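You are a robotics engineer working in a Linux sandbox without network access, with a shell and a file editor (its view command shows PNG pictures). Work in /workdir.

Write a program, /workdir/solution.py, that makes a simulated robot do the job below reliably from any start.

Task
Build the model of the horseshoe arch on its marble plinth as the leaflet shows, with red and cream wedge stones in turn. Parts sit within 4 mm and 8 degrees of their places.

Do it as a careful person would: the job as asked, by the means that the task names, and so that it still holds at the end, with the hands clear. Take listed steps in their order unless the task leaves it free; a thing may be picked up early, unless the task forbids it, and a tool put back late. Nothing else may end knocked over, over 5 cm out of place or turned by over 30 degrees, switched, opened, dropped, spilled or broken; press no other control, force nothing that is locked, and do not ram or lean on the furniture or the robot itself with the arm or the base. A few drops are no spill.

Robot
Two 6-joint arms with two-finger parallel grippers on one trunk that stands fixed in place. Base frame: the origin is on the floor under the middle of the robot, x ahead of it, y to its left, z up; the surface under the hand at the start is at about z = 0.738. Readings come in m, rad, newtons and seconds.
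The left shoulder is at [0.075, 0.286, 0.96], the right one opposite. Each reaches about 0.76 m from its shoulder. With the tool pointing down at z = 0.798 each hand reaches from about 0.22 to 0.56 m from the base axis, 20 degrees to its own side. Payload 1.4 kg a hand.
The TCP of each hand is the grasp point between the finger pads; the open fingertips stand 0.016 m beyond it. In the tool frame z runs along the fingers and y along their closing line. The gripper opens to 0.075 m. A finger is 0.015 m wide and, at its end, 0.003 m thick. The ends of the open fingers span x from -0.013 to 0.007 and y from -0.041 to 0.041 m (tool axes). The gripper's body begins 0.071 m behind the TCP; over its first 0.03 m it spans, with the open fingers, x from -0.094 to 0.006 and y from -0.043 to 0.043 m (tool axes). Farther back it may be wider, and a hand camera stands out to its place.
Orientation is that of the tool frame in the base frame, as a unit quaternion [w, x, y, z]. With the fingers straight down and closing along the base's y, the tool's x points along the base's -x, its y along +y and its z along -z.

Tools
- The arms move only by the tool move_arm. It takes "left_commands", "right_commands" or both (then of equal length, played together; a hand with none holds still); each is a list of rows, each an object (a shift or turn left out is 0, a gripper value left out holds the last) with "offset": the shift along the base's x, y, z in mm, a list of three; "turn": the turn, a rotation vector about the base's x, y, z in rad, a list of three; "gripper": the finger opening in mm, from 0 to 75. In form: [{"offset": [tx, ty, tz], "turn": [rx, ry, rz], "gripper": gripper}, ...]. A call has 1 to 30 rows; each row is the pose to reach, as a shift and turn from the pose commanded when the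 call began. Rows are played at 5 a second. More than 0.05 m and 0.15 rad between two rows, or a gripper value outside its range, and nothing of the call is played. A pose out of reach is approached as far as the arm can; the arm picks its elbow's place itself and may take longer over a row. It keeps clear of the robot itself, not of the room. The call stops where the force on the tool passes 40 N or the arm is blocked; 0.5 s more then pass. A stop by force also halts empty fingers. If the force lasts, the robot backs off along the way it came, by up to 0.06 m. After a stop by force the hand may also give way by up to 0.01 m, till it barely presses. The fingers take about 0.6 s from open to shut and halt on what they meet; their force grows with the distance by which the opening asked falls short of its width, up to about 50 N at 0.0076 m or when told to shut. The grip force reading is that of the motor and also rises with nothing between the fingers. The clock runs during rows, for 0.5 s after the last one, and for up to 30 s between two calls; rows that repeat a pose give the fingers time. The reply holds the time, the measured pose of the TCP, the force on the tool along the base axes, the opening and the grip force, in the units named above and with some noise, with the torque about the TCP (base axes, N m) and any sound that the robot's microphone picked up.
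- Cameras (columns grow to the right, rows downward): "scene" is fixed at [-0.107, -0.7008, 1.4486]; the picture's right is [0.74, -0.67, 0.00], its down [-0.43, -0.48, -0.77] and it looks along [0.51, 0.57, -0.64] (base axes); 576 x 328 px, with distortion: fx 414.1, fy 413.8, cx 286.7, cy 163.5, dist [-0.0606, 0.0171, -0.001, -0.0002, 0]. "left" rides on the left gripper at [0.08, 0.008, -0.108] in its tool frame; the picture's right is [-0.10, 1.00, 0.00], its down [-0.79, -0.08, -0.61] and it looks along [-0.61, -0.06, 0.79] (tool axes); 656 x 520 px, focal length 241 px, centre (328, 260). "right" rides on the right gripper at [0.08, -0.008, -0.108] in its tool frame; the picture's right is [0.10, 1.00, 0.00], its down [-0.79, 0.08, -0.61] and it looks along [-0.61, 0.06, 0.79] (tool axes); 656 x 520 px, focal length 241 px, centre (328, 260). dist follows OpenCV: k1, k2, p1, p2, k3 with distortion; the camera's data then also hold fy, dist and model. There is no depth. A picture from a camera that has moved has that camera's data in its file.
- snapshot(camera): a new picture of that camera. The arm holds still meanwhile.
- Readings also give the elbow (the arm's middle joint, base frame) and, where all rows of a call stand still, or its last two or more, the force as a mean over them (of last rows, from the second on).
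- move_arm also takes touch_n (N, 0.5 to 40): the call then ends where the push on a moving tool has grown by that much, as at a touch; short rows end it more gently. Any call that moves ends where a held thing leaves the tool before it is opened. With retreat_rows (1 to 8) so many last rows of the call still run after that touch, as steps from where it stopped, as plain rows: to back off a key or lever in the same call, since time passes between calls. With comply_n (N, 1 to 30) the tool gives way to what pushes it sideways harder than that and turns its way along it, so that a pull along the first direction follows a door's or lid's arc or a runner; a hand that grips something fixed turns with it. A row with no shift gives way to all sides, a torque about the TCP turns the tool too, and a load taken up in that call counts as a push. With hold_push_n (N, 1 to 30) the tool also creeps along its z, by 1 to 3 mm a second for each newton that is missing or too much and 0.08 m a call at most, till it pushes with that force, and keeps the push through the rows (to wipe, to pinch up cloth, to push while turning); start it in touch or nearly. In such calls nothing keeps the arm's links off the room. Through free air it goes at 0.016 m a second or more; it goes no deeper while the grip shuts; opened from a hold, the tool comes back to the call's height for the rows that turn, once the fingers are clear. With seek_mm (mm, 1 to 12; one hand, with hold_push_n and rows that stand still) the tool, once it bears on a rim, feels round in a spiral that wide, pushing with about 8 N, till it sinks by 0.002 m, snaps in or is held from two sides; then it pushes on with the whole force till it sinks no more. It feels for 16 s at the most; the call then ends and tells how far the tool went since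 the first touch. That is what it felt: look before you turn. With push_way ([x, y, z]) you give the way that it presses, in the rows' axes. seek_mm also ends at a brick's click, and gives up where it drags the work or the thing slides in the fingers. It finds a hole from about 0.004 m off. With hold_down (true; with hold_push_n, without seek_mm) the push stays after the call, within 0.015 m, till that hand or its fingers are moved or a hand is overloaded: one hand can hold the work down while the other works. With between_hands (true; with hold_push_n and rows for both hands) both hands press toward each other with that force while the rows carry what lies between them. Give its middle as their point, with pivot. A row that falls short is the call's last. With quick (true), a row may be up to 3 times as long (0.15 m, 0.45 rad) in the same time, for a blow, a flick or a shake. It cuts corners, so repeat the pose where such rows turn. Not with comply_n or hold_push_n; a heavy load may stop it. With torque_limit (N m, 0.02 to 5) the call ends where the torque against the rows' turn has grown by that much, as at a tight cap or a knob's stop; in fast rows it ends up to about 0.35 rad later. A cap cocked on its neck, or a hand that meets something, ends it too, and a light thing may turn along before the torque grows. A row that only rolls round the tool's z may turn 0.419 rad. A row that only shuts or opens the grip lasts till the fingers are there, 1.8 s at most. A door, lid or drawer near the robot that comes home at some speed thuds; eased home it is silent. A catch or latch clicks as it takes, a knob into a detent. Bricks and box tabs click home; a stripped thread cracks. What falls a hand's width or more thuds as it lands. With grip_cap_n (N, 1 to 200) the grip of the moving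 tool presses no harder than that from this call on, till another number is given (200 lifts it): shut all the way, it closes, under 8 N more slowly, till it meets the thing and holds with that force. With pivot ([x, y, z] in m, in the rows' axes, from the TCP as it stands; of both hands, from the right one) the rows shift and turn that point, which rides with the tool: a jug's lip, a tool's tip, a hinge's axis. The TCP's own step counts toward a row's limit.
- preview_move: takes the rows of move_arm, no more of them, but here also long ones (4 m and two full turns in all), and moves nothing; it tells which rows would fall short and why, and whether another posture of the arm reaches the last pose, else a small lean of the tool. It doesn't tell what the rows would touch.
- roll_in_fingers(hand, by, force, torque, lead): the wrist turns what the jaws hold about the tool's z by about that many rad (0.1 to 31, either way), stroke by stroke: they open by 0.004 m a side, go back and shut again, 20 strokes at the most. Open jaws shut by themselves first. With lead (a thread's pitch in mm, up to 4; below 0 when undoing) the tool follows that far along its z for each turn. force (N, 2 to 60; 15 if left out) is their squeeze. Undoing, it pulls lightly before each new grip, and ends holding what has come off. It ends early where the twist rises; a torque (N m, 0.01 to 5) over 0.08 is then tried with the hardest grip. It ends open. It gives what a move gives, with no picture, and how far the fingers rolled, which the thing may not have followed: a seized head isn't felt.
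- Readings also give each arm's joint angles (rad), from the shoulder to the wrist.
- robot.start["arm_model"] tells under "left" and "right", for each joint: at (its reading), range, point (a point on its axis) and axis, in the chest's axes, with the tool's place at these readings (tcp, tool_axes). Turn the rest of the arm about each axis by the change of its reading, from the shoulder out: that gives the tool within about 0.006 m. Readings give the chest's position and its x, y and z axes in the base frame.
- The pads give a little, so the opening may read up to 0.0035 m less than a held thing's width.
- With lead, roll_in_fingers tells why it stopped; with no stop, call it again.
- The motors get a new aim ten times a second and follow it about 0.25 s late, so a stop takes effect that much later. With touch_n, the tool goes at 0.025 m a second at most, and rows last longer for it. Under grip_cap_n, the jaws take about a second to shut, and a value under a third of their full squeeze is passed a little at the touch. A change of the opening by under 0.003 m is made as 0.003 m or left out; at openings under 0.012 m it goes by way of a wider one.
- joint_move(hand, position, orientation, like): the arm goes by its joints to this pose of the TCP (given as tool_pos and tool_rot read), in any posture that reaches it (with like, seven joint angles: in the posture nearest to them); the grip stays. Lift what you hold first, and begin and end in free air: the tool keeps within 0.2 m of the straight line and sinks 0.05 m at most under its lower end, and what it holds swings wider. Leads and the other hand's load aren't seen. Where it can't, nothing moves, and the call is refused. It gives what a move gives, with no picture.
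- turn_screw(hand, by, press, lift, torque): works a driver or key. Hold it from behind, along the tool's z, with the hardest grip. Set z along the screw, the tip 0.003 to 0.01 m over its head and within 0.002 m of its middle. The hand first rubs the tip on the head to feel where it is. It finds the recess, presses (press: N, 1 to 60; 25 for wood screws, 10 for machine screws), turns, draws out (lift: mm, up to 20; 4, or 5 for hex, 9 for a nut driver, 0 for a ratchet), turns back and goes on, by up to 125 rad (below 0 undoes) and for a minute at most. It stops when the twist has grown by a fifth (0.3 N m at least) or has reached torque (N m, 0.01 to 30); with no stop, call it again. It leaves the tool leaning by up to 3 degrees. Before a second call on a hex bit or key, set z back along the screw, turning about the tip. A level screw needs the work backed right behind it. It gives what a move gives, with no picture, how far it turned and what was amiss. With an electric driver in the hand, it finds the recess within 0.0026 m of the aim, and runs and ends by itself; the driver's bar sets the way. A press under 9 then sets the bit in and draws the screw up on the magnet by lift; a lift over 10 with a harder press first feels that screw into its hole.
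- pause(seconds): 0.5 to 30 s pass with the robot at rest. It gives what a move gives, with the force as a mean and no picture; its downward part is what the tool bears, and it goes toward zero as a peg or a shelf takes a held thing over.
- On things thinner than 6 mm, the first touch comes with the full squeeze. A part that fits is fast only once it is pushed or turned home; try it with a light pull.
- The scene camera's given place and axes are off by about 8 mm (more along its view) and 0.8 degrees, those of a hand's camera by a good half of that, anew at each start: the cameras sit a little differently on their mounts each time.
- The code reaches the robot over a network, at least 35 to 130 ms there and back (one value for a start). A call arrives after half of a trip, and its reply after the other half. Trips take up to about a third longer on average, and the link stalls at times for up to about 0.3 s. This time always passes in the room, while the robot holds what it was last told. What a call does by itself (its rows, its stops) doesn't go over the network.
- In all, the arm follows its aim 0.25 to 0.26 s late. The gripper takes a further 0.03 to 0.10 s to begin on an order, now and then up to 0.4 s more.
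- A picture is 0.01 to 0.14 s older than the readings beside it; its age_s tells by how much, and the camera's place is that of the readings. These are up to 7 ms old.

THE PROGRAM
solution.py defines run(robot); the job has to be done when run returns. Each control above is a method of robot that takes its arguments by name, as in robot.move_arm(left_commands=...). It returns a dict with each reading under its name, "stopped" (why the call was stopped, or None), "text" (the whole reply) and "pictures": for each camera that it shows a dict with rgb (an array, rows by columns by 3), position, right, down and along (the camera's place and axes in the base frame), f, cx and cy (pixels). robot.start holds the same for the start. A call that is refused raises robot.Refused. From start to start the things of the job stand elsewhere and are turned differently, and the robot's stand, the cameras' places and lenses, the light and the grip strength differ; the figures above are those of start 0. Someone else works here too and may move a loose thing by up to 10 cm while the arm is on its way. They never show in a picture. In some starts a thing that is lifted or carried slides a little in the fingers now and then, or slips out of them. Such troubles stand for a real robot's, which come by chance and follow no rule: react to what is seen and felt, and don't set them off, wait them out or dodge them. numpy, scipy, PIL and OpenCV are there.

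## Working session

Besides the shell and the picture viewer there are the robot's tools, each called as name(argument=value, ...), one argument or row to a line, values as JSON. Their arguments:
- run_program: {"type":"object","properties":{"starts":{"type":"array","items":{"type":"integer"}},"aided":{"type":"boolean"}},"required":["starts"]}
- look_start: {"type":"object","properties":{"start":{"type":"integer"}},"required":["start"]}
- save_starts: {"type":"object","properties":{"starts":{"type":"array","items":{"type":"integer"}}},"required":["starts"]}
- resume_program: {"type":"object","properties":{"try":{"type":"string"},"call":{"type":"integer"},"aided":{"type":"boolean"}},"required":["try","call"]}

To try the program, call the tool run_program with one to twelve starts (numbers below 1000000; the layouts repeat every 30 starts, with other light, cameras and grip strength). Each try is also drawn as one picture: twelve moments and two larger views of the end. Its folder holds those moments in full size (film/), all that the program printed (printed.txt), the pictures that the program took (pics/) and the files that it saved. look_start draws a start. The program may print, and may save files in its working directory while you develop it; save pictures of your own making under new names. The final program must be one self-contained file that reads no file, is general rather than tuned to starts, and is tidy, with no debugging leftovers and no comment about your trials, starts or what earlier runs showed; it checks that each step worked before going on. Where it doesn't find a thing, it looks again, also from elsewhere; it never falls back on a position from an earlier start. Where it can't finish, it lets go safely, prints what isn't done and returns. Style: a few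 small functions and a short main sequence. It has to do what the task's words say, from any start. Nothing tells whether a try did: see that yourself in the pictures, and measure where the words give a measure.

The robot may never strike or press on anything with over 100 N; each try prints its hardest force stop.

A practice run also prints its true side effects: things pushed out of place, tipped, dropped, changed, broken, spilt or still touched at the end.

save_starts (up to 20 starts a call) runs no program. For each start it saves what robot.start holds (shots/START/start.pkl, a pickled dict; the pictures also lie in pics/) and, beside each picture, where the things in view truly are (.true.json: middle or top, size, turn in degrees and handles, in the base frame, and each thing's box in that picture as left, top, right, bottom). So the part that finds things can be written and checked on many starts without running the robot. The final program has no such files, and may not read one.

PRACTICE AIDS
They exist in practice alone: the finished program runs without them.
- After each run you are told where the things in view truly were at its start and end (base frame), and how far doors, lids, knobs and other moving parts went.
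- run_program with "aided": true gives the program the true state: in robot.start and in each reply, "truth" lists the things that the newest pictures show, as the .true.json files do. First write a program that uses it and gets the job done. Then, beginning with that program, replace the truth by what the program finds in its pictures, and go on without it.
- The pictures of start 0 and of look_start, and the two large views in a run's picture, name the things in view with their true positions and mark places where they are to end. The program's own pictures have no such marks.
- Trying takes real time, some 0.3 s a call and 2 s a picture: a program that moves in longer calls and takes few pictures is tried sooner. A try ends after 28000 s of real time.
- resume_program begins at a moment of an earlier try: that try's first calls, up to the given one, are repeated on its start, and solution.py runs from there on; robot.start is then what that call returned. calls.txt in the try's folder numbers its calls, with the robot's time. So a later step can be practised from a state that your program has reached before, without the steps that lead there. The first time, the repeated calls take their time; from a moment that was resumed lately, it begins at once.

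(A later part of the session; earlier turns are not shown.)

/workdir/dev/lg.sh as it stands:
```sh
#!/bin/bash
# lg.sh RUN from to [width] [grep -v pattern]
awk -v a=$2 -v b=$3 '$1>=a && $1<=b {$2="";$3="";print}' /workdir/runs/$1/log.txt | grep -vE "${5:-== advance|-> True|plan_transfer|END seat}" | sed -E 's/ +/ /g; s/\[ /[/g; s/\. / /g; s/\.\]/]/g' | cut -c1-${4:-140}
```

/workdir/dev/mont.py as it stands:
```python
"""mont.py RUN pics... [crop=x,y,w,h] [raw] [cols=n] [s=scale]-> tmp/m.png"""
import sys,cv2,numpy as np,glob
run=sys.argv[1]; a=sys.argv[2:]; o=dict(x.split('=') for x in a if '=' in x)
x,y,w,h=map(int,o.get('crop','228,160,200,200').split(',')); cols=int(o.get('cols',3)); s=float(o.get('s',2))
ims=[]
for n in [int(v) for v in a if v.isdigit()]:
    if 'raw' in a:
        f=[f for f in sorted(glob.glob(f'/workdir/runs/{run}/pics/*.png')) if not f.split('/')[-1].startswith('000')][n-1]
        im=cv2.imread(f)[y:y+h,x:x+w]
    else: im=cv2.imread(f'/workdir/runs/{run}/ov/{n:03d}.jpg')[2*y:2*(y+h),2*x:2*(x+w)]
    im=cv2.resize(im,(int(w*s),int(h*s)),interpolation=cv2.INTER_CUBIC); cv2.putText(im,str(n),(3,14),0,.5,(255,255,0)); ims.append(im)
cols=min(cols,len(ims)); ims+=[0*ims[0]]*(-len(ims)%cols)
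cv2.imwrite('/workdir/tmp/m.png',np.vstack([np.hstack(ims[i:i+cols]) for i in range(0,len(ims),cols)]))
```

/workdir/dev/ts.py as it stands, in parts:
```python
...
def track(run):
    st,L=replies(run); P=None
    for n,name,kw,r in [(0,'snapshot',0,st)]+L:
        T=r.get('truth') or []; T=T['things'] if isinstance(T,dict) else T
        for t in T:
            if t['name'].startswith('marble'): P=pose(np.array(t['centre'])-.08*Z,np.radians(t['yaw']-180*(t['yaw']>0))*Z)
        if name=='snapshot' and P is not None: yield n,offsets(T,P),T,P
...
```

```bash
cd /workdir/dev; export OMP_NUM_THREADS=1; python - <<'E'
from ts import *
for n,O,T,P in track('019_start70'):
    if n in (575,607,613,623,639,657,736): print(n,*[f"s{i}{O[i][0]}" for i in (8,15,16,17) if i in O])
for n,O,T,P in track('019_start69'):
    if n in (380,400,420,448): print(n,*[f"s{i}{O[i][0]}" for i in (8,9,11,13) if i in O])
E
./lg.sh 019_start69 340 446 190 | grep -E "arch|push_home|place|SETB" | sed 's/St(cream//; s/St(red//' | cut -c1-150; python mont.py 019_start70 219 221 222 crop=178,60,300,300 s=1.3
```

```text
575 s8[ 1.  -0.1 -0.3] s15[ 0.7 -0.7 -0.1] s16[ 0.2 -0.4 -1.1]
607 s8[ 1.  -0.1 -0.3] s15[ 0.7 -0.7 -0.1] s16[ 0.2 -0.4 -1.1]
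613 s8[ 1.  -0.1 -0.3] s15[ 0.7 -0.7 -0.1] s16[ 0.2 -0.4 -1.1] s17[2.1 0.8 6.4]
623 s8[ 1.  -0.1 -0.3] s15[ 1.7 -0.8 -1.1] s16[ 0.2 -0.4 -1.1] s17[1.1 0.9 6.4]
639 s8[ 1.  -0.1 -0.3] s15[ 1.7 -0.8 -1.1] s16[ 0.2 -0.4 -1.1] s17[ 1.  -0.1  6.4]
657 s8[ 1.  -0.1 -0.3] s15[ 1.7 -0.8 -1.1] s16[ 0.2 -0.4 -1.1] s17[ 2.  -0.2  5.4]
736 s8[ 1.  -0.1 -0.3] s15[ 1.7 -0.8 -1.1] s16[-0.8 -0.3 -1.1] s17[-0.  -0.  -0.6]
380 s8[ 1.1 -0.9  0.7] s9[ 2.3 -0.8  0.6] s11[ 1.1 -1.5 -0.5]
448 s8[ 1.1 -0.9 -0.3] s9[ 3.3 -0.7  0.6] s11[ 2.1 -1.4 -0.5]
355 arch s8[0.9,-1.1,0.6]0m107 s9[1.4,-1.5,0.7]0m87 s10[0.2,-0.7,0.8]0m86 s11[0.6,-1.3,-0.2]0m89 s12[0.9,-0.4,0.2]1m92 s14[1.,-0.7,-0.5]1m96
364 place  [456 -14 962]) 600 left tilt 44 grip [-0.4 -0 3 ] w30 cost 3.6 q [30 37 63 56 50 -53]
377 arch s8[0.7,-1.,,0.8]0m107 s9[1.8,-1.2,0.6]0m75 s10[0.3,-0.8,0.7]0m92 s11[0.9,-1.4,0.,]1m73 s12[0.9,-0.6,0.2]0m80 s13[0.8,-1.1,-0.,]0m68 s14[0.9,-
386 place  [460 59 975]) 1201 right tilt 46 grip [-0.5 0.1 2.9] w30 cost 3.6 q [33 37 62 49 54 -40]
401 arch s8[0.9,-1.2,0.7]0m112 s9[1.6,-1.5,0.8]0m86 s10[0.3,-0.9,1.,]0m87 s11[0.7,-1.4,0.,]0m87 s12[1.,-0.6,0.3]1m91 s13[0.8,-1.4,-0.4]0m81 s14[0.5,-0
410 place  [457 8 975]) 600 left tilt 44 grip [-5.4 0.1 11.7] w30 cost 3.9 q [27 36 60 63 49 -57]
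427 arch s8[0.6,-1.3,1.,]0m107 s9[4.8,-1.9,1.2]1m70 s10[0.1,-1.,,1.,]0m89 s11[3.9,-2.4,0.5]1m77 s12[0.9,-0.9,0.2]1m85 s13[2.3,-1.8,-1.1]2m68 s14[1.7,-
427 push_home red[453 -44]
438 arch s8[0.7,-1.2,0.7]0m120 s9[2.9,-1.7,0.9]0m87 s10[0.3,-0.8,1.,]1m89 s11[3.2,-2.,,0.3]1m56 s12[1.,-0.4,0.3]1m91 s13[1.3,-2.,-0.5]2m77 s14[0.4,-0.
438 push_home red[453 -42]
```

View /workdir/tmp/m.png

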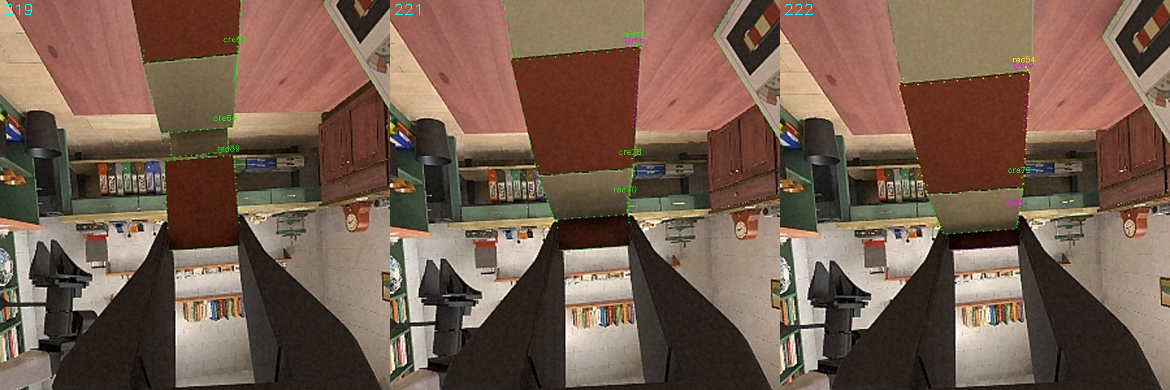

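```bash
cd /workdir/dev && wc -l src/*.py && cat cfg.json && cat src/10_geometry.py src/20_parts.py
```

```text
  160 src/10_geometry.py
  237 src/20_parts.py
  279 src/30_belief.py
  354 src/40_finding.py
  339 src/50_planning.py
  579 src/60_acting.py
 1948 total
{"max_time":2600,"trace":["survey","look_at","inspect","pick","place","advance_to","push_home","set_aside","make_room","pull_rod","draw_plinth_near","fetch_shut_in"]}
"""Builds the model of the horseshoe arch on its plinth.

The hand cameras match edge models of the parts to the pictures.  One Kalman filter holds
the poses of all things together with the errors of the arms.  Each part is then carried to
its seat, if need be by way of a free spot on the table, and every step is checked by sight.
Lengths are in metres, except in the tables of shapes, which are in millimetres.
"""
from copy import copy
from itertools import product

import cv2
import numpy as np
from numpy.linalg import inv, norm
from scipy.spatial import ConvexHull, cKDTree
from scipy.spatial.transform import Rotation

MM = 0.001
TABLE = 0.738  # The world frame is tied to the table top; the arms' height above it is estimated.
X, Y, Z = np.eye(3)
RANDOM = np.random.default_rng(0)


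class Setback(Exception):
    """A step did not work; the scene has to be looked at and planned anew."""


# ---------------------------------------------------------------- geometry

def pose(place=(0, 0, 0), turn=(0, 0, 0)):
    """4x4 transforms from positions and rotation vectors, which may be stacked."""
    place, turn = np.broadcast_arrays(np.asarray(place, float), np.asarray(turn, float))
    T = np.zeros(place.shape[:-1] + (4, 4))
    matrices = Rotation.from_rotvec(turn.reshape(-1, 3).copy()).as_matrix()
    T[..., :3, :3], T[..., :3, 3], T[..., 3, 3] = matrices.reshape(place.shape + (3,)), place, 1
    return T


def spins(axis, count, span=2 * np.pi):
    return pose(turn=np.outer(np.arange(count) * span / count, axis))


def apply(T, points):
    return np.asarray(points) @ np.swapaxes(T[..., :3, :3], -1, -2) + (
        T[:3, 3] if T.ndim == 2 else T[..., None, :3, 3])


def moved(T, shift, turn=(0, 0, 0)):
    """T shifted, and turned about its own origin, along the axes of its parent."""
    result = pose(turn=turn) @ T + pose(shift) - np.eye(4)
    result[..., :3, 3] = T[..., :3, 3] + shift
    return result


def step_to(A, B):
    """The shift and turn that take pose A to pose B."""
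    turn = Rotation.from_matrix(B[..., :3, :3] @ np.swapaxes(A[..., :3, :3], -1, -2))
    return B[..., :3, 3] - A[..., :3, 3], turn.as_rotvec()


def unit(v):
    return v / np.maximum(norm(v, axis=-1, keepdims=True), 1e-12)


def turn_onto(a, b):
    """The shortest turn that takes direction a to direction b."""
    axis = np.cross(a, b)
    return unit(axis if norm(axis) > 1e-9 else Y) * np.arctan2(norm(axis), np.dot(a, b))


def grid(*axes):
    return np.stack(np.meshgrid(*axes, indexing="ij"), -1).reshape(-1, len(axes)).astype(float)


def span(reach, step):
    return np.arange(-round(reach / step), round(reach / step) + 1) * step


# ---------------------------------------------------------------- shapes

def lathe(profile, x=0, sides=36):
    """The rings of a round body with the given (radius, height) profile."""
    a = np.arange(sides) * 2 * np.pi / sides
    return np.array([np.c_[x + r * np.cos(a), r * np.sin(a), 0 * a + z] for r, z in profile]) * MM


def prism(profile, front, back):
    """The two rings of a prism with the given (x, z) profile."""
    x, z = np.array(profile, float).T
    return np.array([np.c_[x, 0 * x + y, z] for y in (front, back)]) * MM


def box(x, y, z):
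    return prism([(x[0], z[0]), (x[1], z[0]), (x[1], z[1]), (x[0], z[1])], *y)


def body_edges(rings):
    """Each edge of a body as its two ends and the normals of the faces that meet there."""
    ahead, axis = np.roll(rings, -1, 1), unit(rings[-1].mean(0) - rings[0].mean(0))
    sense = np.sign(np.cross(rings[0], ahead[0]).sum(0) @ axis)
    walls = sense * unit(np.cross(ahead[:-1] - rings[:-1], rings[1:] - rings[:-1]))
    cap = np.broadcast_to(axis, walls[:1].shape)
    faces = np.concatenate([-cap, walls, cap])
    around = np.stack([rings, ahead, faces[:-1], faces[1:]], 2)
    along = np.stack([rings[:-1], rings[1:], walls, np.roll(walls, 1, 1)], 2)
    return np.concatenate([around, along]).reshape(-1, 4, 3)


def line_on(points, normal):
    """The edges of a line that is drawn on a face."""
    normals = np.broadcast_to(normal, points[1:].shape)
    return np.stack([points[:-1], points[1:], normals, normals], 1)


def skin(corners, spacing):
    """Points spread over the convex hull of the corners."""
    triangles = corners[ConvexHull(corners).simplices]
    areas = norm(np.cross(*np.swapaxes(triangles[:, 1:] - triangles[:, :1], 0, 1)), axis=1)
    picks = RANDOM.choice(len(areas), int(areas.sum() / spacing ** 2), p=areas / areas.sum())
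    return np.einsum("ij,ijk->ik", RANDOM.dirichlet([1, 1, 1], len(picks)), triangles[picks])


class Shape:
    """Points on the edges of a thing, and the convex pieces that it fills."""

    def __init__(self, bodies, lines=(), pieces=None, spacing=3 * MM):
        edges = np.concatenate([body_edges(body) for body in bodies] + list(lines))
        counts = np.ceil(norm(edges[:, 1] - edges[:, 0], axis=1) / spacing).astype(int)
        share = np.concatenate([(np.arange(n) + 0.5) / n for n in counts])[:, None]
        edges = np.repeat(edges, counts, 0)
        self.points = edges[:, 0] * (1 - share) + edges[:, 1] * share
        self.tangents, self.normals = unit(edges[:, 1] - edges[:, 0]), edges[:, 2:]
        fold = (edges[:, 2] * edges[:, 3]).sum(1)
        self.sharp = (fold < 0.9) | (fold > 0.99999)
        self.pieces = [piece.reshape(-1, 3) for piece in pieces or bodies]
        self.planes = [np.unique(ConvexHull(p).equations.round(6), axis=0) for p in self.pieces]
        self.corners = np.concatenate(self.pieces)
        self.skin = np.concatenate([self.points] + [skin(p, spacing) for p in self.pieces])
        self.middle = (self.points.min(0) + self.points.max(0)) / 2
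        self.radius = norm(self.corners - self.middle, axis=1).max()

    def hides(self, eye, points, margin):
        """Which of the points this shape, grown by the margin, hides from the eye."""
        rays = points - eye
        nearest = np.clip(rays @ (self.middle - eye) / (rays * rays).sum(1), 0, 1)
        close = norm(eye + rays * nearest[:, None] - self.middle, axis=1) < self.radius + margin
        hidden = np.zeros(len(points), bool)
        for planes in self.planes if close.any() else ():
            slope = rays[close] @ planes[:, :3].T + 1e-12
            cut = (margin - planes[:, :3] @ eye - planes[:, 3]) / slope
            enters = np.where(slope < 0, cut, 0).max(1).clip(min=0)
            hidden[close] |= enters < np.where(slope > 0, cut, 1).min(1).clip(max=1)
        return hidden

    def edges_seen(self, eye):
        """Indices of the edge points that show from the eye."""
        facing = np.einsum("ijk,ik->ij", self.normals, unit(eye - self.points))
        seen = np.flatnonzero((facing.prod(1) < 0) | self.sharp & (facing.min(1) > 0.12))
        return seen[~self.hides(eye, self.points[seen], -0.4 * MM)]


# ---------------------------------------------------------------- the kit

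ROD_X, ROD_TOP, PLINTH_TOP = 72, 160, 22
ARCH_CENTRE, STONE_RADIUS = 27.5, 74.1  # above the tympanum's foot; of a wedge's middle
PINCH = np.array([-0.5, 0, 11]) * MM  # the point of the tool frame that is put on a part's grip
POINTING_DOWN = pose(turn=np.pi * Y)


class Kind:
    """A kind of thing: its shape and colour, how it can lie and how it can be held.

    weight: in newtons
    likes:  turns that leave it looking the same
    downs:  its directions that can point down on the table, the usual one first
    steady: in how many of these it can be set down
    grips:  (point between the pads, closing direction, width, cost); those that cost
            2 or more only serve to bring it to a better place on the table
    """

    def __init__(self, name, shape, colour="pale", likes=spins(Z, 1), downs=(-Z,), steady=1, grips=(), weight=0):
        self.name, self.shape, self.colour, self.likes, self.weight = name, shape, colour, likes, weight
        self.round, self.steady = len(likes) > 2, steady
        self.clearness = {"teal": 0.75, "black": 0.9}.get(colour, 1)  # dark things show fewer edges
        self.rests = [self.resting(unit(np.array(down, float))) for down in downs]
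        grasps = [(pose(np.multiply(point, MM), turn_onto(Y, closing)) @ lean @ POINTING_DOWN
                   @ flip @ pose(-PINCH), width * MM, cost)
                  for point, closing, width, cost in grips
                  for lean, flip in product(spins(Y, 60), spins(Z, 1 if len(likes) > 1 else 2))]
        self.grasps, self.widths, self.costs = (np.array([g[i] for g in grasps]) for i in range(3))

    def offset(self, A, B):
        """The distance and the angle between two poses of it, as far as they can be told apart."""
        angle = (norm(turn_onto(A[:3, 2], B[:3, 2])) if self.round
                 else norm(step_to(A @ self.likes, B)[1], axis=1).min())
        return norm(apply(A, self.shape.middle) - apply(B, self.shape.middle)), angle

    def near(self, A, B, distance, angle):
        return np.all(np.less(self.offset(A, B), (distance, angle)))

    def held_by(self, grasp, width):
        """This kind with one more grasp: the one by which a hand holds it now."""
        closing = np.abs(self.grasps[self.costs < 2, :3, 1] @ grasp[:3, 1]).max()
        kind = copy(self)
        kind.grasps, kind.widths = np.r_[self.grasps, [grasp]], np.r_[self.widths, width]
        kind.costs = np.r_[self.costs, 1.5 if self.round or closing > 0.985 else 3]
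        return kind

    def resting(self, down):
        """The pose in which it lies on the table over the origin with that direction down."""
        T = pose(turn=turn_onto(down, -Z))
        x, y, _ = apply(T, self.shape.middle)
        return moved(T, [-x, -y, TABLE - apply(T, self.shape.corners)[:, 2].min()])


def bore(height):
    rims = lathe([(3.3, 0), (3.3, height)], sides=16)
    return [line_on(np.r_[rim, rim[:1]], normal) for rim, normal in zip(rims, (-Z, Z))]


def turned_part(name, profile, width, heights, downs, steady, weight):
    grips = [((0, 0, z), Y, width, 0.1 * i) for i, z in enumerate(heights)]
    shape = Shape([lathe(profile)], bore(profile[-1][1]))
    return Kind(name, shape, likes=spins(Z, 24), downs=downs, steady=steady, grips=grips, weight=weight)


def springer():
    side = np.array([(23, 0), (23, 36), (-16.4, 36), (-16.9, 29), (-18.3, 22), (-20.7, 15),
                     (-24, 8), (-32, 8), (-32, 0)])
    pieces = [prism(side[i], -15, 15) for i in ([0, 1, 2, 4], [0, 4, 6], [0, 6, 7, 8])]
    grips = [((1, 0, 20), Y, 30, 0), ((2, 0, 28), Y, 30, 0.3), ((3, 0, 31), X, 40.5, 1.5)]
    return Kind("springer block", Shape([prism(side, -15, 15)], bore(36), pieces),
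                downs=(-Z, X, Z, Y, -Y, (-28, 0, 15.6)), steady=5, grips=grips, weight=1.05)


def tympanum():
    def disc(radius):
        low = np.arcsin(ARCH_CENTRE / radius)
        a = np.linspace(-low, np.pi + low, 40)
        return np.c_[radius * np.cos(a), ARCH_CENTRE + radius * np.sin(a)]

    bodies = [prism(disc(61.4), -18.45, -15.9), prism(disc(55), -15.9, 15.9),
              prism(disc(61.4), 15.9, 18.45)]
    borders = [line_on(ring, face) for ring, face in zip(prism(disc(56.7), -18.45, 18.45), (-Y, Y))]
    grips = [((0, 0, 58), Y, 36.9, 0), ((0, 0, 70), Y, 36.9, 0.4)]
    return Kind("tympanum panel", Shape(bodies, borders), "teal", spins(Z, 2), (-Z, Y), grips=grips, weight=1.87)


def wedge(name, colour):
    side = [(-9.4, -19.45), (9.4, -19.45), (16.3, 19.45), (-16.3, 19.45)]
    grips = [((0, 0, 4), Y, 30, 0), ((0, 0, 9), Y, 30, 0.2)]
    for s in (1, -1):
        grips += [((5 * s, 0, 11), Y, 30, 0.5), ((8 * s, 0, 14), Y, 30, 1), ((3 * s, 0, 0), Z, 38.9, 2),
                  ((3 * s, 0, 0), -Z, 38.9, 2)]
    return Kind(name, Shape([prism(side, -15, 15)]), colour, spins(Z, 2),
                ((38.9, 0, -6.9), -Z, Y, Z), steady=4, grips=grips, weight=0.68)


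FOOT = turned_part("column foot", [(19.6, 0), (19.6, 7.6), (14.5, 16)], 38.5, (7.5, 8.7, 9.8), (-Z, Z, X), 3, 0.46)
SHAFT = turned_part("column shaft", [(11.8, 0), (11.8, 70)], 24, (53, 60), (-Z, X), 2, 0.8)
CAPITAL = turned_part("column capital", [(13.8, 0), (20.75, 12.7), (20.75, 24)], 41, (15, 18),
                      (-Z, Z, X, (12.7, 0, -6.95)), 3, 0.65)
SPRINGER, TYMPANUM = springer(), tympanum()
RED, CREAM = wedge("red wedge stone", "red"), wedge("cream wedge stone", "pale")
STONES = (RED, CREAM)
STOCK = {TYMPANUM: 1, FOOT: 2, SHAFT: 2, CAPITAL: 2, SPRINGER: 2, RED: 5, CREAM: 4}
PLINTH = Kind("marble plinth", colour="black", likes=spins(Z, 2), shape=Shape(
    [box((-129.7, 129.7), (-49.3, 49.3), (0, 21))]  # the bevel makes it look lower than it is
    + [lathe([(3, 21), (3, ROD_TOP - 4), (1, ROD_TOP)], x, 16) for x in (ROD_X, -ROD_X)]))
ROD = Kind("rod", PLINTH.shape, likes=spins(Z, 24),
           grips=[((0, 0, z), Y, 16, z / 40) for z in (35, 45, 55, 65, 75, 88)])
OUTER_FACE = Kind("outer face of a stone", RED.shape, likes=spins(Z, 2), grips=[((0, 0, 26), Y, 0, 0)])
LEAFLET = Kind("leaflet", Shape(
    [], [line_on(np.array([(-97, -210.4, 5), (-97, 210.4, 5), (53.7, 210.4, 265.6),
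                           (53.7, -210.4, 265.6), (-97, -210.4, 5)]) * MM, (-0.75 ** 0.5, 0, 0.5))],
    [prism([(-97, 0), (-97, 5), (53.7, 265.6), (97, 0)], -210.4, 210.4)], spacing=8 * MM))


class Seat:
    """A part's place in the plinth's frame, and the ways to bring it there.

    ways:   the part's shifts from the seat on arrival, while aiming and at release, and a cost
    doubts: how far it may shift and turn along its own axes once it is let go, and if it is knocked
    slack:  how far short of the release it may stop and still end up in its place
    """

    def __init__(self, kind, place, turn, ways, doubts, slack):
        self.kind, self.local = kind, pose(np.multiply(place, MM), turn)
        self.ways = [(np.array(shifts) * MM, cost) for shifts, cost in ways]
        self.doubts, self.slack = np.array(doubts), slack * MM

    def rests_on(self, other):
        (x, _, z), (other_x, _, other_z) = self.local[:3, 3], other.local[:3, 3]
        return z > other_z and x * other_x >= 0


def rod_seat(kind, side, z):
    above = (ROD_TOP + 5 - z) * Z
    gaps = (2, 20, 35, 48, 60) if kind is FOOT else (1,)  # the rod may bar the palm
    ways = [([above + 12 * Z, above, gap * Z], 0.03 * gap) for gap in gaps]
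    doubts = np.multiply([(0.2, 0.2, 0.3, 3, 3, 20), (0.3, 0.3, 2, 5, 5, 200), (0.3, 0.3, 8, 5, 5, 700)],
                         (1, 1, 1, 1, 1, not kind.round))
    return Seat(kind, (side * ROD_X, 0, z), (side < 0) * np.pi * Z, ways, doubts, 4 if kind.round else 2.5)


def stone_seat(kind, lean, centre):
    out = np.array([np.sin(lean), 0, np.cos(lean)])
    up = np.sign(lean) * np.cross(out, Y)
    steep = abs(lean) < 0.5  # such a stone slides home by its own weight
    last = [11 * out + 3 * up, (3 if steep else 0.3) * out + 0.8 * up]
    ways = [([14 * out + rise * Z, *last], cost) for rise, cost in ((30 if steep else 16, 0), (8, 1))]
    doubts = [(0.7, 0.5, 1.5, 25, 8, 5), (2, 1, 6, 150, 20, 10), (2, 7, 8, 350, 20, 20)]
    return Seat(kind, centre * Z + STONE_RADIUS * out, lean * Y, ways, doubts, 2 if steep else 1.3)


def building_steps():
    """The seats in the leaflet's order; those of one step may be filled in any order."""
    steps, z = [], PLINTH_TOP
    for kind, height in ((FOOT, 16), (SHAFT, 70), (CAPITAL, 24), (SPRINGER, 8)):
        steps.append([rod_seat(kind, side, z) for side in (1, -1)])
        z += height
    doubts = [(0.6, 0.6, 0.4, 4, 4, 12), (2, 3, 2, 20, 20, 50)]
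    steps.append([Seat(TYMPANUM, z * Z, 0 * Z, [([44 * Z, 33 * Z, 0 * Z], 0)], doubts, 2.5)])
    for i, kind in enumerate((RED, CREAM, RED, CREAM, RED)):
        steps.append([stone_seat(kind, np.radians(lean), z + ARCH_CENTRE)
                      for lean in sorted({80 - 20 * i, 20 * i - 80}, reverse=True)])
    return steps


# ---------------------------------------------------------------- the robot's build

SIDES = {"left": 1, "right": -1}
LOWEST = np.array([-2.583, -1.535, 0.35, -1.535, 0.035, -2.059])
HIGHEST = np.array([3.019, 2.059, 3.054, 1.535, 3.106, 2.059])
SHOULDER, UPPER_ARM, FOREARM, CROOK, WRIST = 0.02, 0.264, 0.25224, 0.24018, 0.074
TCP = np.array([0.044, 0, 0.1663])
WEIGHTS = [(1, (0, 0, 0.13), 13.7), (2, (-0.05, 0, 0.12), 9.3), (3, (-0.03, 0, 0.06), 4.4),
           (4, (0, 0, 0.035), 3.9), (5, (0, 0, 0.08), 5.9)]  # link, where its weight acts, and N
GIVE = np.array([0, 0.55, 0.55, 6, 6, 0]) * 1e-3  # rad per N m that the motors do not see
STIFFNESS = np.array([80, 80, 80, 10, 10, 10])  # N m per rad that a motor trails its command
OPEN = 75 * MM
FINGER_SIDE = np.array([(5.5, 16, 3.5), (-6, 16, 3.5), (-18, 3, 4), (-35, -15, 6), (-51, -28, 8),
                        (-95, -51, 10), (-95, -70, 20), (5.5, -70, 26), (5.5, -46, 25)])  # x, z, thick
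FINGERS = {s: Shape([prism(FINGER_SIDE[:, :2], 0, s * FINGER_SIDE[:, 2])], spacing=0.02)
           for s in (1, -1)}
PALM = Shape([box((-94, 12), (-65, 65), (-200, -66))], spacing=0.02)
FINGER_OUTLINE = np.array([(4, 59.8, -42.1), (4, 46.1, -9.4), (5, 40.6, 16.5), (5, 37.8, 15.6),
                           (-6, 37.9, 16.5), (-18, 38, 3.7), (-48, 40.4, -26.5)]) * MM
OPEN_HAND = Kind("open hand", Shape(
    [], [line_on(FINGER_OUTLINE * (1, s, 1), X) for s in (1, -1)], PALM.pieces[:1], 2 * MM))


def link_poses(side, q):
    """The poses of the six links and of the tool, seen from the arm's base."""
    places = [(0, 0, 0), SHOULDER * X, UPPER_ARM * Z, (-0.06, 0, 0.245), WRIST * Z, (0, 0, 0), TCP]
    angles = (q - np.pi / 2 * np.eye(6)[4]) @ np.eye(6, 7)
    links = pose(places, joint_axes(side) * angles[..., None])
    for i in range(1, 7):
        links[..., i, :, :] = links[..., i - 1, :, :] @ links[..., i, :, :]
    return links


def joint_axes(side):
    return np.array([-side * Z, Y, Y, Y, -side * X, -side * Z, 0 * Z])


def solve_joints(side, T):
    """Joint angles for tool poses seen from the arm's base; out of reach the elbow is all but straight."""
    x, z = T[..., :3, 0], T[..., :3, 2]
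    wrist = T[..., :3, 3] - T[..., :3, :3] @ TCP
    heading = np.arctan2(wrist[..., 1], wrist[..., 0])
    c, s = np.cos(heading), np.sin(heading)
    pitch = np.arctan2(z[..., 0] * c + z[..., 1] * s, z[..., 2]) % (2 * np.pi)
    swing = np.arcsin(np.clip(z[..., 1] * c - z[..., 0] * s, -1, 1))
    out = np.hypot(wrist[..., 0], wrist[..., 1]) - SHOULDER - WRIST * np.sin(pitch)
    up = wrist[..., 2] - WRIST * np.cos(pitch)
    stretch = (out ** 2 + up ** 2 - UPPER_ARM ** 2 - FOREARM ** 2) / (2 * UPPER_ARM * FOREARM)
    elbow = np.arccos(np.clip(stretch, -1, np.cos(0.06)))
    lift = np.arctan2(out, up) - np.arctan2(FOREARM * np.sin(elbow), UPPER_ARM + FOREARM * np.cos(elbow))
    unrolled = np.stack([np.cos(pitch) * c, np.cos(pitch) * s, -np.sin(pitch)], -1)
    roll = np.arctan2((np.cross(unrolled, x) * z).sum(-1), (unrolled * x).sum(-1))
    return np.stack([-side * heading, lift, elbow + CROOK, pitch - lift - elbow - CROOK,
                     np.pi / 2 + side * swing, -side * roll], -1)


def joint_torques(side, q, weights):
    links = link_poses(side, q)
    axes = np.einsum("ijk,ik->ij", links[:6, :3, :3], joint_axes(side)[:6])
    return sum((np.cross(apply(links[i], centre) - links[:6, :3, 3], -weight * Z) * axes).sum(1) * (np.arange(6) <= i)
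               for i, centre, weight in weights)


def sag(side, q):
    """How far the arm's weight bends each joint beyond its reading."""
    torque = joint_torques(side, q, WEIGHTS)
    return torque * GIVE + 0.002 * np.tanh(torque / 0.05)
```

```bash
cd /workdir/dev && cat src/30_belief.py
```

```text
# ---------------------------------------------------------------- what is known, and how well

class Belief:
    """One Gaussian over the errors of everything that is estimated, in slots of six."""

    def __init__(self, slots=56):
        self.mean, self.cov = np.zeros(6 * slots), np.zeros((6 * slots, 6 * slots))
        self.free = list(np.arange(6 * slots).reshape(-1, 6))

    def claim(self, sigma=0):
        slot = self.free.pop(0)
        self.reset(slot, sigma)
        return slot

    def release(self, slot):
        self.reset(slot, 0)
        self.free.append(slot)

    def reset(self, slot, sigma):
        self.mean[slot] = self.cov[slot] = self.cov[:, slot] = 0
        self.loosen(slot, sigma)

    def loosen(self, slot, sigma):
        """Adds doubt, given in mm and mrad."""
        self.cov[slot, slot] += (np.asarray(sigma) * 1e-3) ** 2

    def root(self):
        """A matrix that turns unit noise into errors with this covariance."""
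        used = np.flatnonzero(self.cov.diagonal())
        values, vectors = np.linalg.eigh(self.cov[np.ix_(used, used)])
        root = np.zeros((len(self.mean), len(used)))
        root[used] = vectors * np.sqrt(values.clip(min=0))
        return root


class Frame:
    """An estimated pose that rides on a parent; with no parent it stands in the world."""

    def __init__(self, belief, local, sigma, parent=None):
        self.belief, self.slot = belief, belief.claim()
        self.attach(parent, local, sigma)

    def attach(self, parent, local, sigma, hinge=None):
        """The errors count along and about the axes of the hinge, a pose in the parent's frame."""
        self.parent, self.hinge = parent, pose(local[:3, 3]) if hinge is None else hinge
        self.local = inv(self.hinge) @ local
        self.belief.reset(self.slot, sigma)

    def relative(self):
        return self.hinge @ pose(*self.belief.mean[self.slot].reshape(2, 3)) @ self.local

    def pose(self):
        return self.parent.pose() @ self.relative() if self.parent else self.relative()

    def motion(self):
        """The world twist (shift, turn) of this frame for each number in the belief."""
        hinge = self.parent.pose() @ self.hinge if self.parent else self.hinge
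        J = self.parent.motion() if self.parent else np.zeros((6, len(self.belief.mean)))
        J[:3, self.slot[:3]] = J[3:, self.slot[3:]] = hinge[:3, :3]
        J[:3, self.slot[3:]] = np.cross(hinge[:3, 3], hinge[:3, :3].T).T
        return J


class Thing(Frame):
    def __init__(self, belief, kind, local, sigma, parent=None):
        super().__init__(belief, local, sigma, parent)
        self.kind = kind
        self.seat, self.astray = None, False  # astray: found to be off its seat
        self.match, self.share = None, 0  # how well and how much of it the last picture showed
        self.judged_from = np.inf  # the distance from which its kind was last told
        self.seen_from = []

    def middle(self):
        return apply(self.pose(), self.kind.shape.middle)

    def shows(self):
        return self.share > 0.3 and (self.match or 0) > GOOD_MATCH

    def amiss(self):
        return self.share > 0.5 and (self.match or 0) < FAIR_MATCH

    def in_place(self):
        """Whether it is near enough to its seat; the depth, which pictures tell worst, counts least."""
        shift = apply(self.relative() - self.seat.local, self.kind.shape.middle) * (1, 0.4, 0.9)
        angle = self.kind.offset(self.relative(), self.seat.local)[1]
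        return norm(shift) < 2.8 * MM and angle < (0.09 if self.kind is SPRINGER else 0.12)

    def confirmed(self):
        return bool(self.seat) or any(norm(eye - self.seen_from[0]) > 0.04 for eye in self.seen_from)


def camera_pose(picture):
    axes = np.column_stack([picture[axis] for axis in ("right", "down", "along")])
    return pose(picture["position"], Rotation.from_matrix(axes).as_rotvec())


def tool_pose(reply, hand):
    turn = Rotation.from_quat(np.roll(reply[hand + "_tool_rot"], -1))
    return pose(reply[hand + "_tool_pos"], turn.as_rotvec())


class ArmModel:
    """Where an arm and its camera truly are, given the readings."""

    def __init__(self, belief, hand, start):
        self.belief, self.hand, self.side = belief, hand, SIDES[hand]
        self.socket = pose((0.06, 0.3 * self.side, 0.96))
        self.base = Frame(belief, self.socket, (4, 4, 10, 10, 10, 10))
        self.offsets, self.slack = belief.claim(25), belief.claim()
        self.mount = inv(tool_pose(start, hand)) @ camera_pose(start["pictures"][hand])
        self.camera = Frame(belief, self.mount, (3.5, 3.5, 3.5, 5, 5, 5), self)
        self.outline = Thing(belief, OPEN_HAND, np.eye(4), (0.1, 0.1, 0.1, 1, 1, 1), self)
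        self.width = start[hand + "_width"]
        self.read(tool_pose(start, hand))
        self.pictured_at, self.cache = self.q, (None, None)

    def read(self, tool):
        self.q = solve_joints(self.side, inv(self.socket) @ tool)

    def note_picture(self, picture):
        """Takes the posture from a picture; the play and the small errors are new each time."""
        self.read(camera_pose(picture) @ inv(self.mount))
        self.belief.reset(self.slack, (2, 1, 1, 1.3, 1.3, 1.5))
        travel, self.pictured_at = np.sqrt(norm(self.q - self.pictured_at)), self.q
        self.belief.loosen(self.offsets, 0.4 * travel)
        self.belief.loosen(self.base.slot, 0.15 * travel)

    def rough(self):
        """Whether no picture has told the arm's errors yet."""
        J = self.camera.motion()[3:5]
        return np.trace(J @ self.belief.cov @ J.T) > 0.02 ** 2

    def links(self, q):
        bent = q + sag(self.side, q.reshape(-1, 6)[-1]) + self.belief.mean[self.offsets]
        return self.base.pose() @ link_poses(self.side, bent)

    def links_now(self):
        key = self.q.tobytes() + self.belief.mean.tobytes()
        if key != self.cache[0]:
            self.cache = key, self.links(self.q + self.belief.mean[self.slack])
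        return self.cache[1]

    def pose(self):
        return self.links_now()[-1]

    def motion(self):
        J, links = self.base.motion(), self.links_now()[:6]
        axes = np.einsum("ijk,ik->ij", links[:, :3, :3], joint_axes(self.side)[:6])
        J[:, self.offsets] = J[:, self.slack] = np.c_[np.cross(links[:, :3, 3], axes), axes].T
        return J

    def joints_for(self, T):
        """The readings at which the tool truly has the poses T, the sag left aside."""
        return solve_joints(self.side, inv(self.base.pose()) @ T) - self.belief.mean[self.offsets]

    def blinds(self):
        """The shapes of the hand, with their poses, that block its own camera's view."""
        return [(PALM, self.pose())] + [
            (shape, self.pose() @ pose(s * self.width / 2 * Y)) for s, shape in FINGERS.items()]


# ---------------------------------------------------------------- pictures

CHANNELS = np.float32([[0.3, 0.59, 0.11], [0.8, -0.8, 0], [0.4, 0.4, -0.8]])


def sample(image, pixels, method=cv2.INTER_LINEAR, outside=0):
    pixels = pixels.astype(np.float32)
    return cv2.remap(image, pixels[..., 0], pixels[..., 1], method, borderValue=outside)


class View:
    """A picture of a hand camera, prepared for finding edges and colours in it."""

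    def __init__(self, picture, arm):
        self.arm, self.f = arm, picture["f"]
        self.centre = np.array([picture["cx"], picture["cy"]]) - 0.5
        rgb = cv2.GaussianBlur(np.float32(picture["rgb"]), (0, 0), 0.6)
        image = cv2.transform(rgb, CHANNELS)
        usual = np.median(image[:len(image) // 2, :, 0])
        gain, self.light = np.clip(130 / usual, 1, 2), image[..., 0] / usual
        self.slopes = [cv2.Sobel(image, -1, *way, scale=gain / 8) for way in ((1, 0), (0, 1))]
        self.redness = cv2.GaussianBlur(np.log((rgb[..., 0] + 10) / (rgb[..., 1] + 10)), (0, 0), 0.8)
        self.refresh()

    def refresh(self):
        self.camera = self.arm.camera.pose()
        self.eye = self.camera[:3, 3]

    def project(self, points):
        local = (points - self.eye) @ self.camera[:3, :3]
        return local[..., :2] / local[..., 2:].clip(min=1e-3) * self.f + self.centre

    def shows(self, points):
        return (np.abs(self.project(points) - self.centre) < self.centre - 5).all(-1)

    def within_range(self, points, share=1):
        """Whether points of the table are near and steep enough to tell parts apart there."""
        return norm(points - self.eye, axis=-1) < share * min(0.62, 2 * (self.eye[2] - TABLE))

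    def flow(self, points):
        """How the pixels of the points move for each of the six parts of a world twist."""
        local = (points - self.eye) @ self.camera[:3, :3]
        right_down, along = self.camera[:3, :2].T, self.camera[:3, 2]
        shift = (right_down - (local[:, :2] / local[:, 2:])[..., None] * along) * self.f / local[:, 2:, None]
        return np.concatenate([shift, np.cross(points[:, None], shift)], 2)

    def outline(self, shape, T, blinds, most):
        """Pixels, normals and flow of the edge points in sight, and the share that is in sight."""
        facing = shape.edges_seen(apply(inv(T), self.eye))
        seen = facing[self.shows(apply(T, shape.points[facing]))]
        for blind, back in blinds:
            margin = 0.3 * MM if blind in FINGERS.values() else -0.8 * MM  # parts that touch share their edges
            seen = seen[~blind.hides(apply(back, self.eye), apply(back @ T, shape.points[seen]), margin)]
        share = len(seen) / max(len(facing), 1)
        seen = seen[np.linspace(0, len(seen) - 1, min(len(seen), most)).astype(int)]
        points = apply(T, shape.points[seen])
        flow = self.flow(points)
        along = unit(np.einsum("ijk,ik->ij", flow[..., :3], shape.tangents[seen] @ T[:3, :3].T))
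        return self.project(points), along[:, ::-1] * (-1, 1), flow, share

    def slope_across(self, pixels, normals, method=cv2.INTER_CUBIC):
        return sum(sample(self.slopes[i], pixels, method) * normals[:, None, i, None] for i in (0, 1))

    def nearest_edges(self, pixels, normals, reach):
        """For each point, the distance along its normal to the likeliest edge, and its clearness."""
        steps = span(2.5 * reach + 1, 0.5)
        slope = self.slope_across(pixels[:, None] + normals[:, None] * steps[:, None], normals)
        size = norm(slope, axis=2)
        before, peak, after = size[:, :-2], size[:, 1:-1], size[:, 2:]
        offset = steps[1:-1] + 0.25 * (after - before) / np.maximum(2 * peak - before - after, 1e-6)
        offset += 0.16 * np.sign(slope[:, 1:-1, 0])  # blur pushes an edge toward its dark side
        clearness = np.where((peak >= before) & (peak > after), peak ** 2 / (peak ** 2 + 25), 0)
        best = np.arange(len(pixels)), (clearness * np.exp(-0.5 * (offset / reach) ** 2)
                                        * peak ** 0.3).argmax(1)
        return offset[best] * (clearness[best] > 0), clearness[best]

    def fit(self, pixels, normals, flow, weights, z, reaches):
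        """Moves the points, by flow @ z with z of unit prior, onto edges.

        Gives z, its information matrix, and how well an edge bears out each point.
        """
        across = np.einsum("ijk,ij->ik", flow, normals)
        for reach in reaches:
            offset, clearness = self.nearest_edges(pixels + flow @ z, normals, reach)
            wanted = offset + across @ z
            for _ in range(3):
                miss = (wanted - across @ z) / reach
                trust = weights * clearness / (1 + 2 * miss ** 2) ** 2 / (0.3 * reach) ** 2
                information = across.T * trust @ across + np.eye(len(z))
                z = np.linalg.solve(information, across.T @ (trust * wanted))
        return z, information, clearness * np.exp(-0.5 * ((wanted - across @ z) / 0.7) ** 2)

    def search(self, pixels, normals, flow, weights):
        """Like fit, for points that may be many pixels off: tries out the main ways to move."""
        thin = slice(None, None, len(pixels) // 250 + 1)
        pixels, normals, flow, weights = pixels[thin], normals[thin], flow[thin], weights[thin] * thin.step
        _, sizes, ways = np.linalg.svd(flow.reshape(-1, flow.shape[2]), full_matrices=False)
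        sizes, ways = sizes[:12] / np.sqrt(len(pixels)), ways[:12]
        if sizes[0] < 1.2:
            return np.zeros(flow.shape[2])
        flow = flow @ ways.T
        tries = RANDOM.normal(0, 1.3, (int(min(15 * np.prod(1 + sizes[:3]), 4000)), len(ways)))
        tries[:, 3:] = tries[0] = 0
        size = norm(self.slope_across(pixels[:, None] + np.swapaxes(flow @ tries.T, 1, 2), normals,
                                      cv2.INTER_LINEAR), axis=2)
        starts = [0, *np.argsort(-(size / (size + 8)).mean(0))[:10]]
        reaches = [r for r in (6, 6, 4, 4, 3, 2, 1.5, 1) if r < max(sizes[0], 3.5)]
        fits = [self.fit(pixels, normals, flow, weights, tries[i], reaches) for i in starts]
        return max(fits, key=lambda fit: fit[2].mean() - 0.002 * fit[0] @ fit[0])[0] @ ways


def match(normals, support):
    """How well an outline is borne out, with weight on the direction in which it is worst."""
    shares = (normals @ spins(Z, 6, np.pi)[:, :2, 0].T) ** 4
    by_direction = (support @ shares + 2 * support.mean()) / (shares.sum(0) + 2)
    return (support.mean() + by_direction.min()) / 2
```

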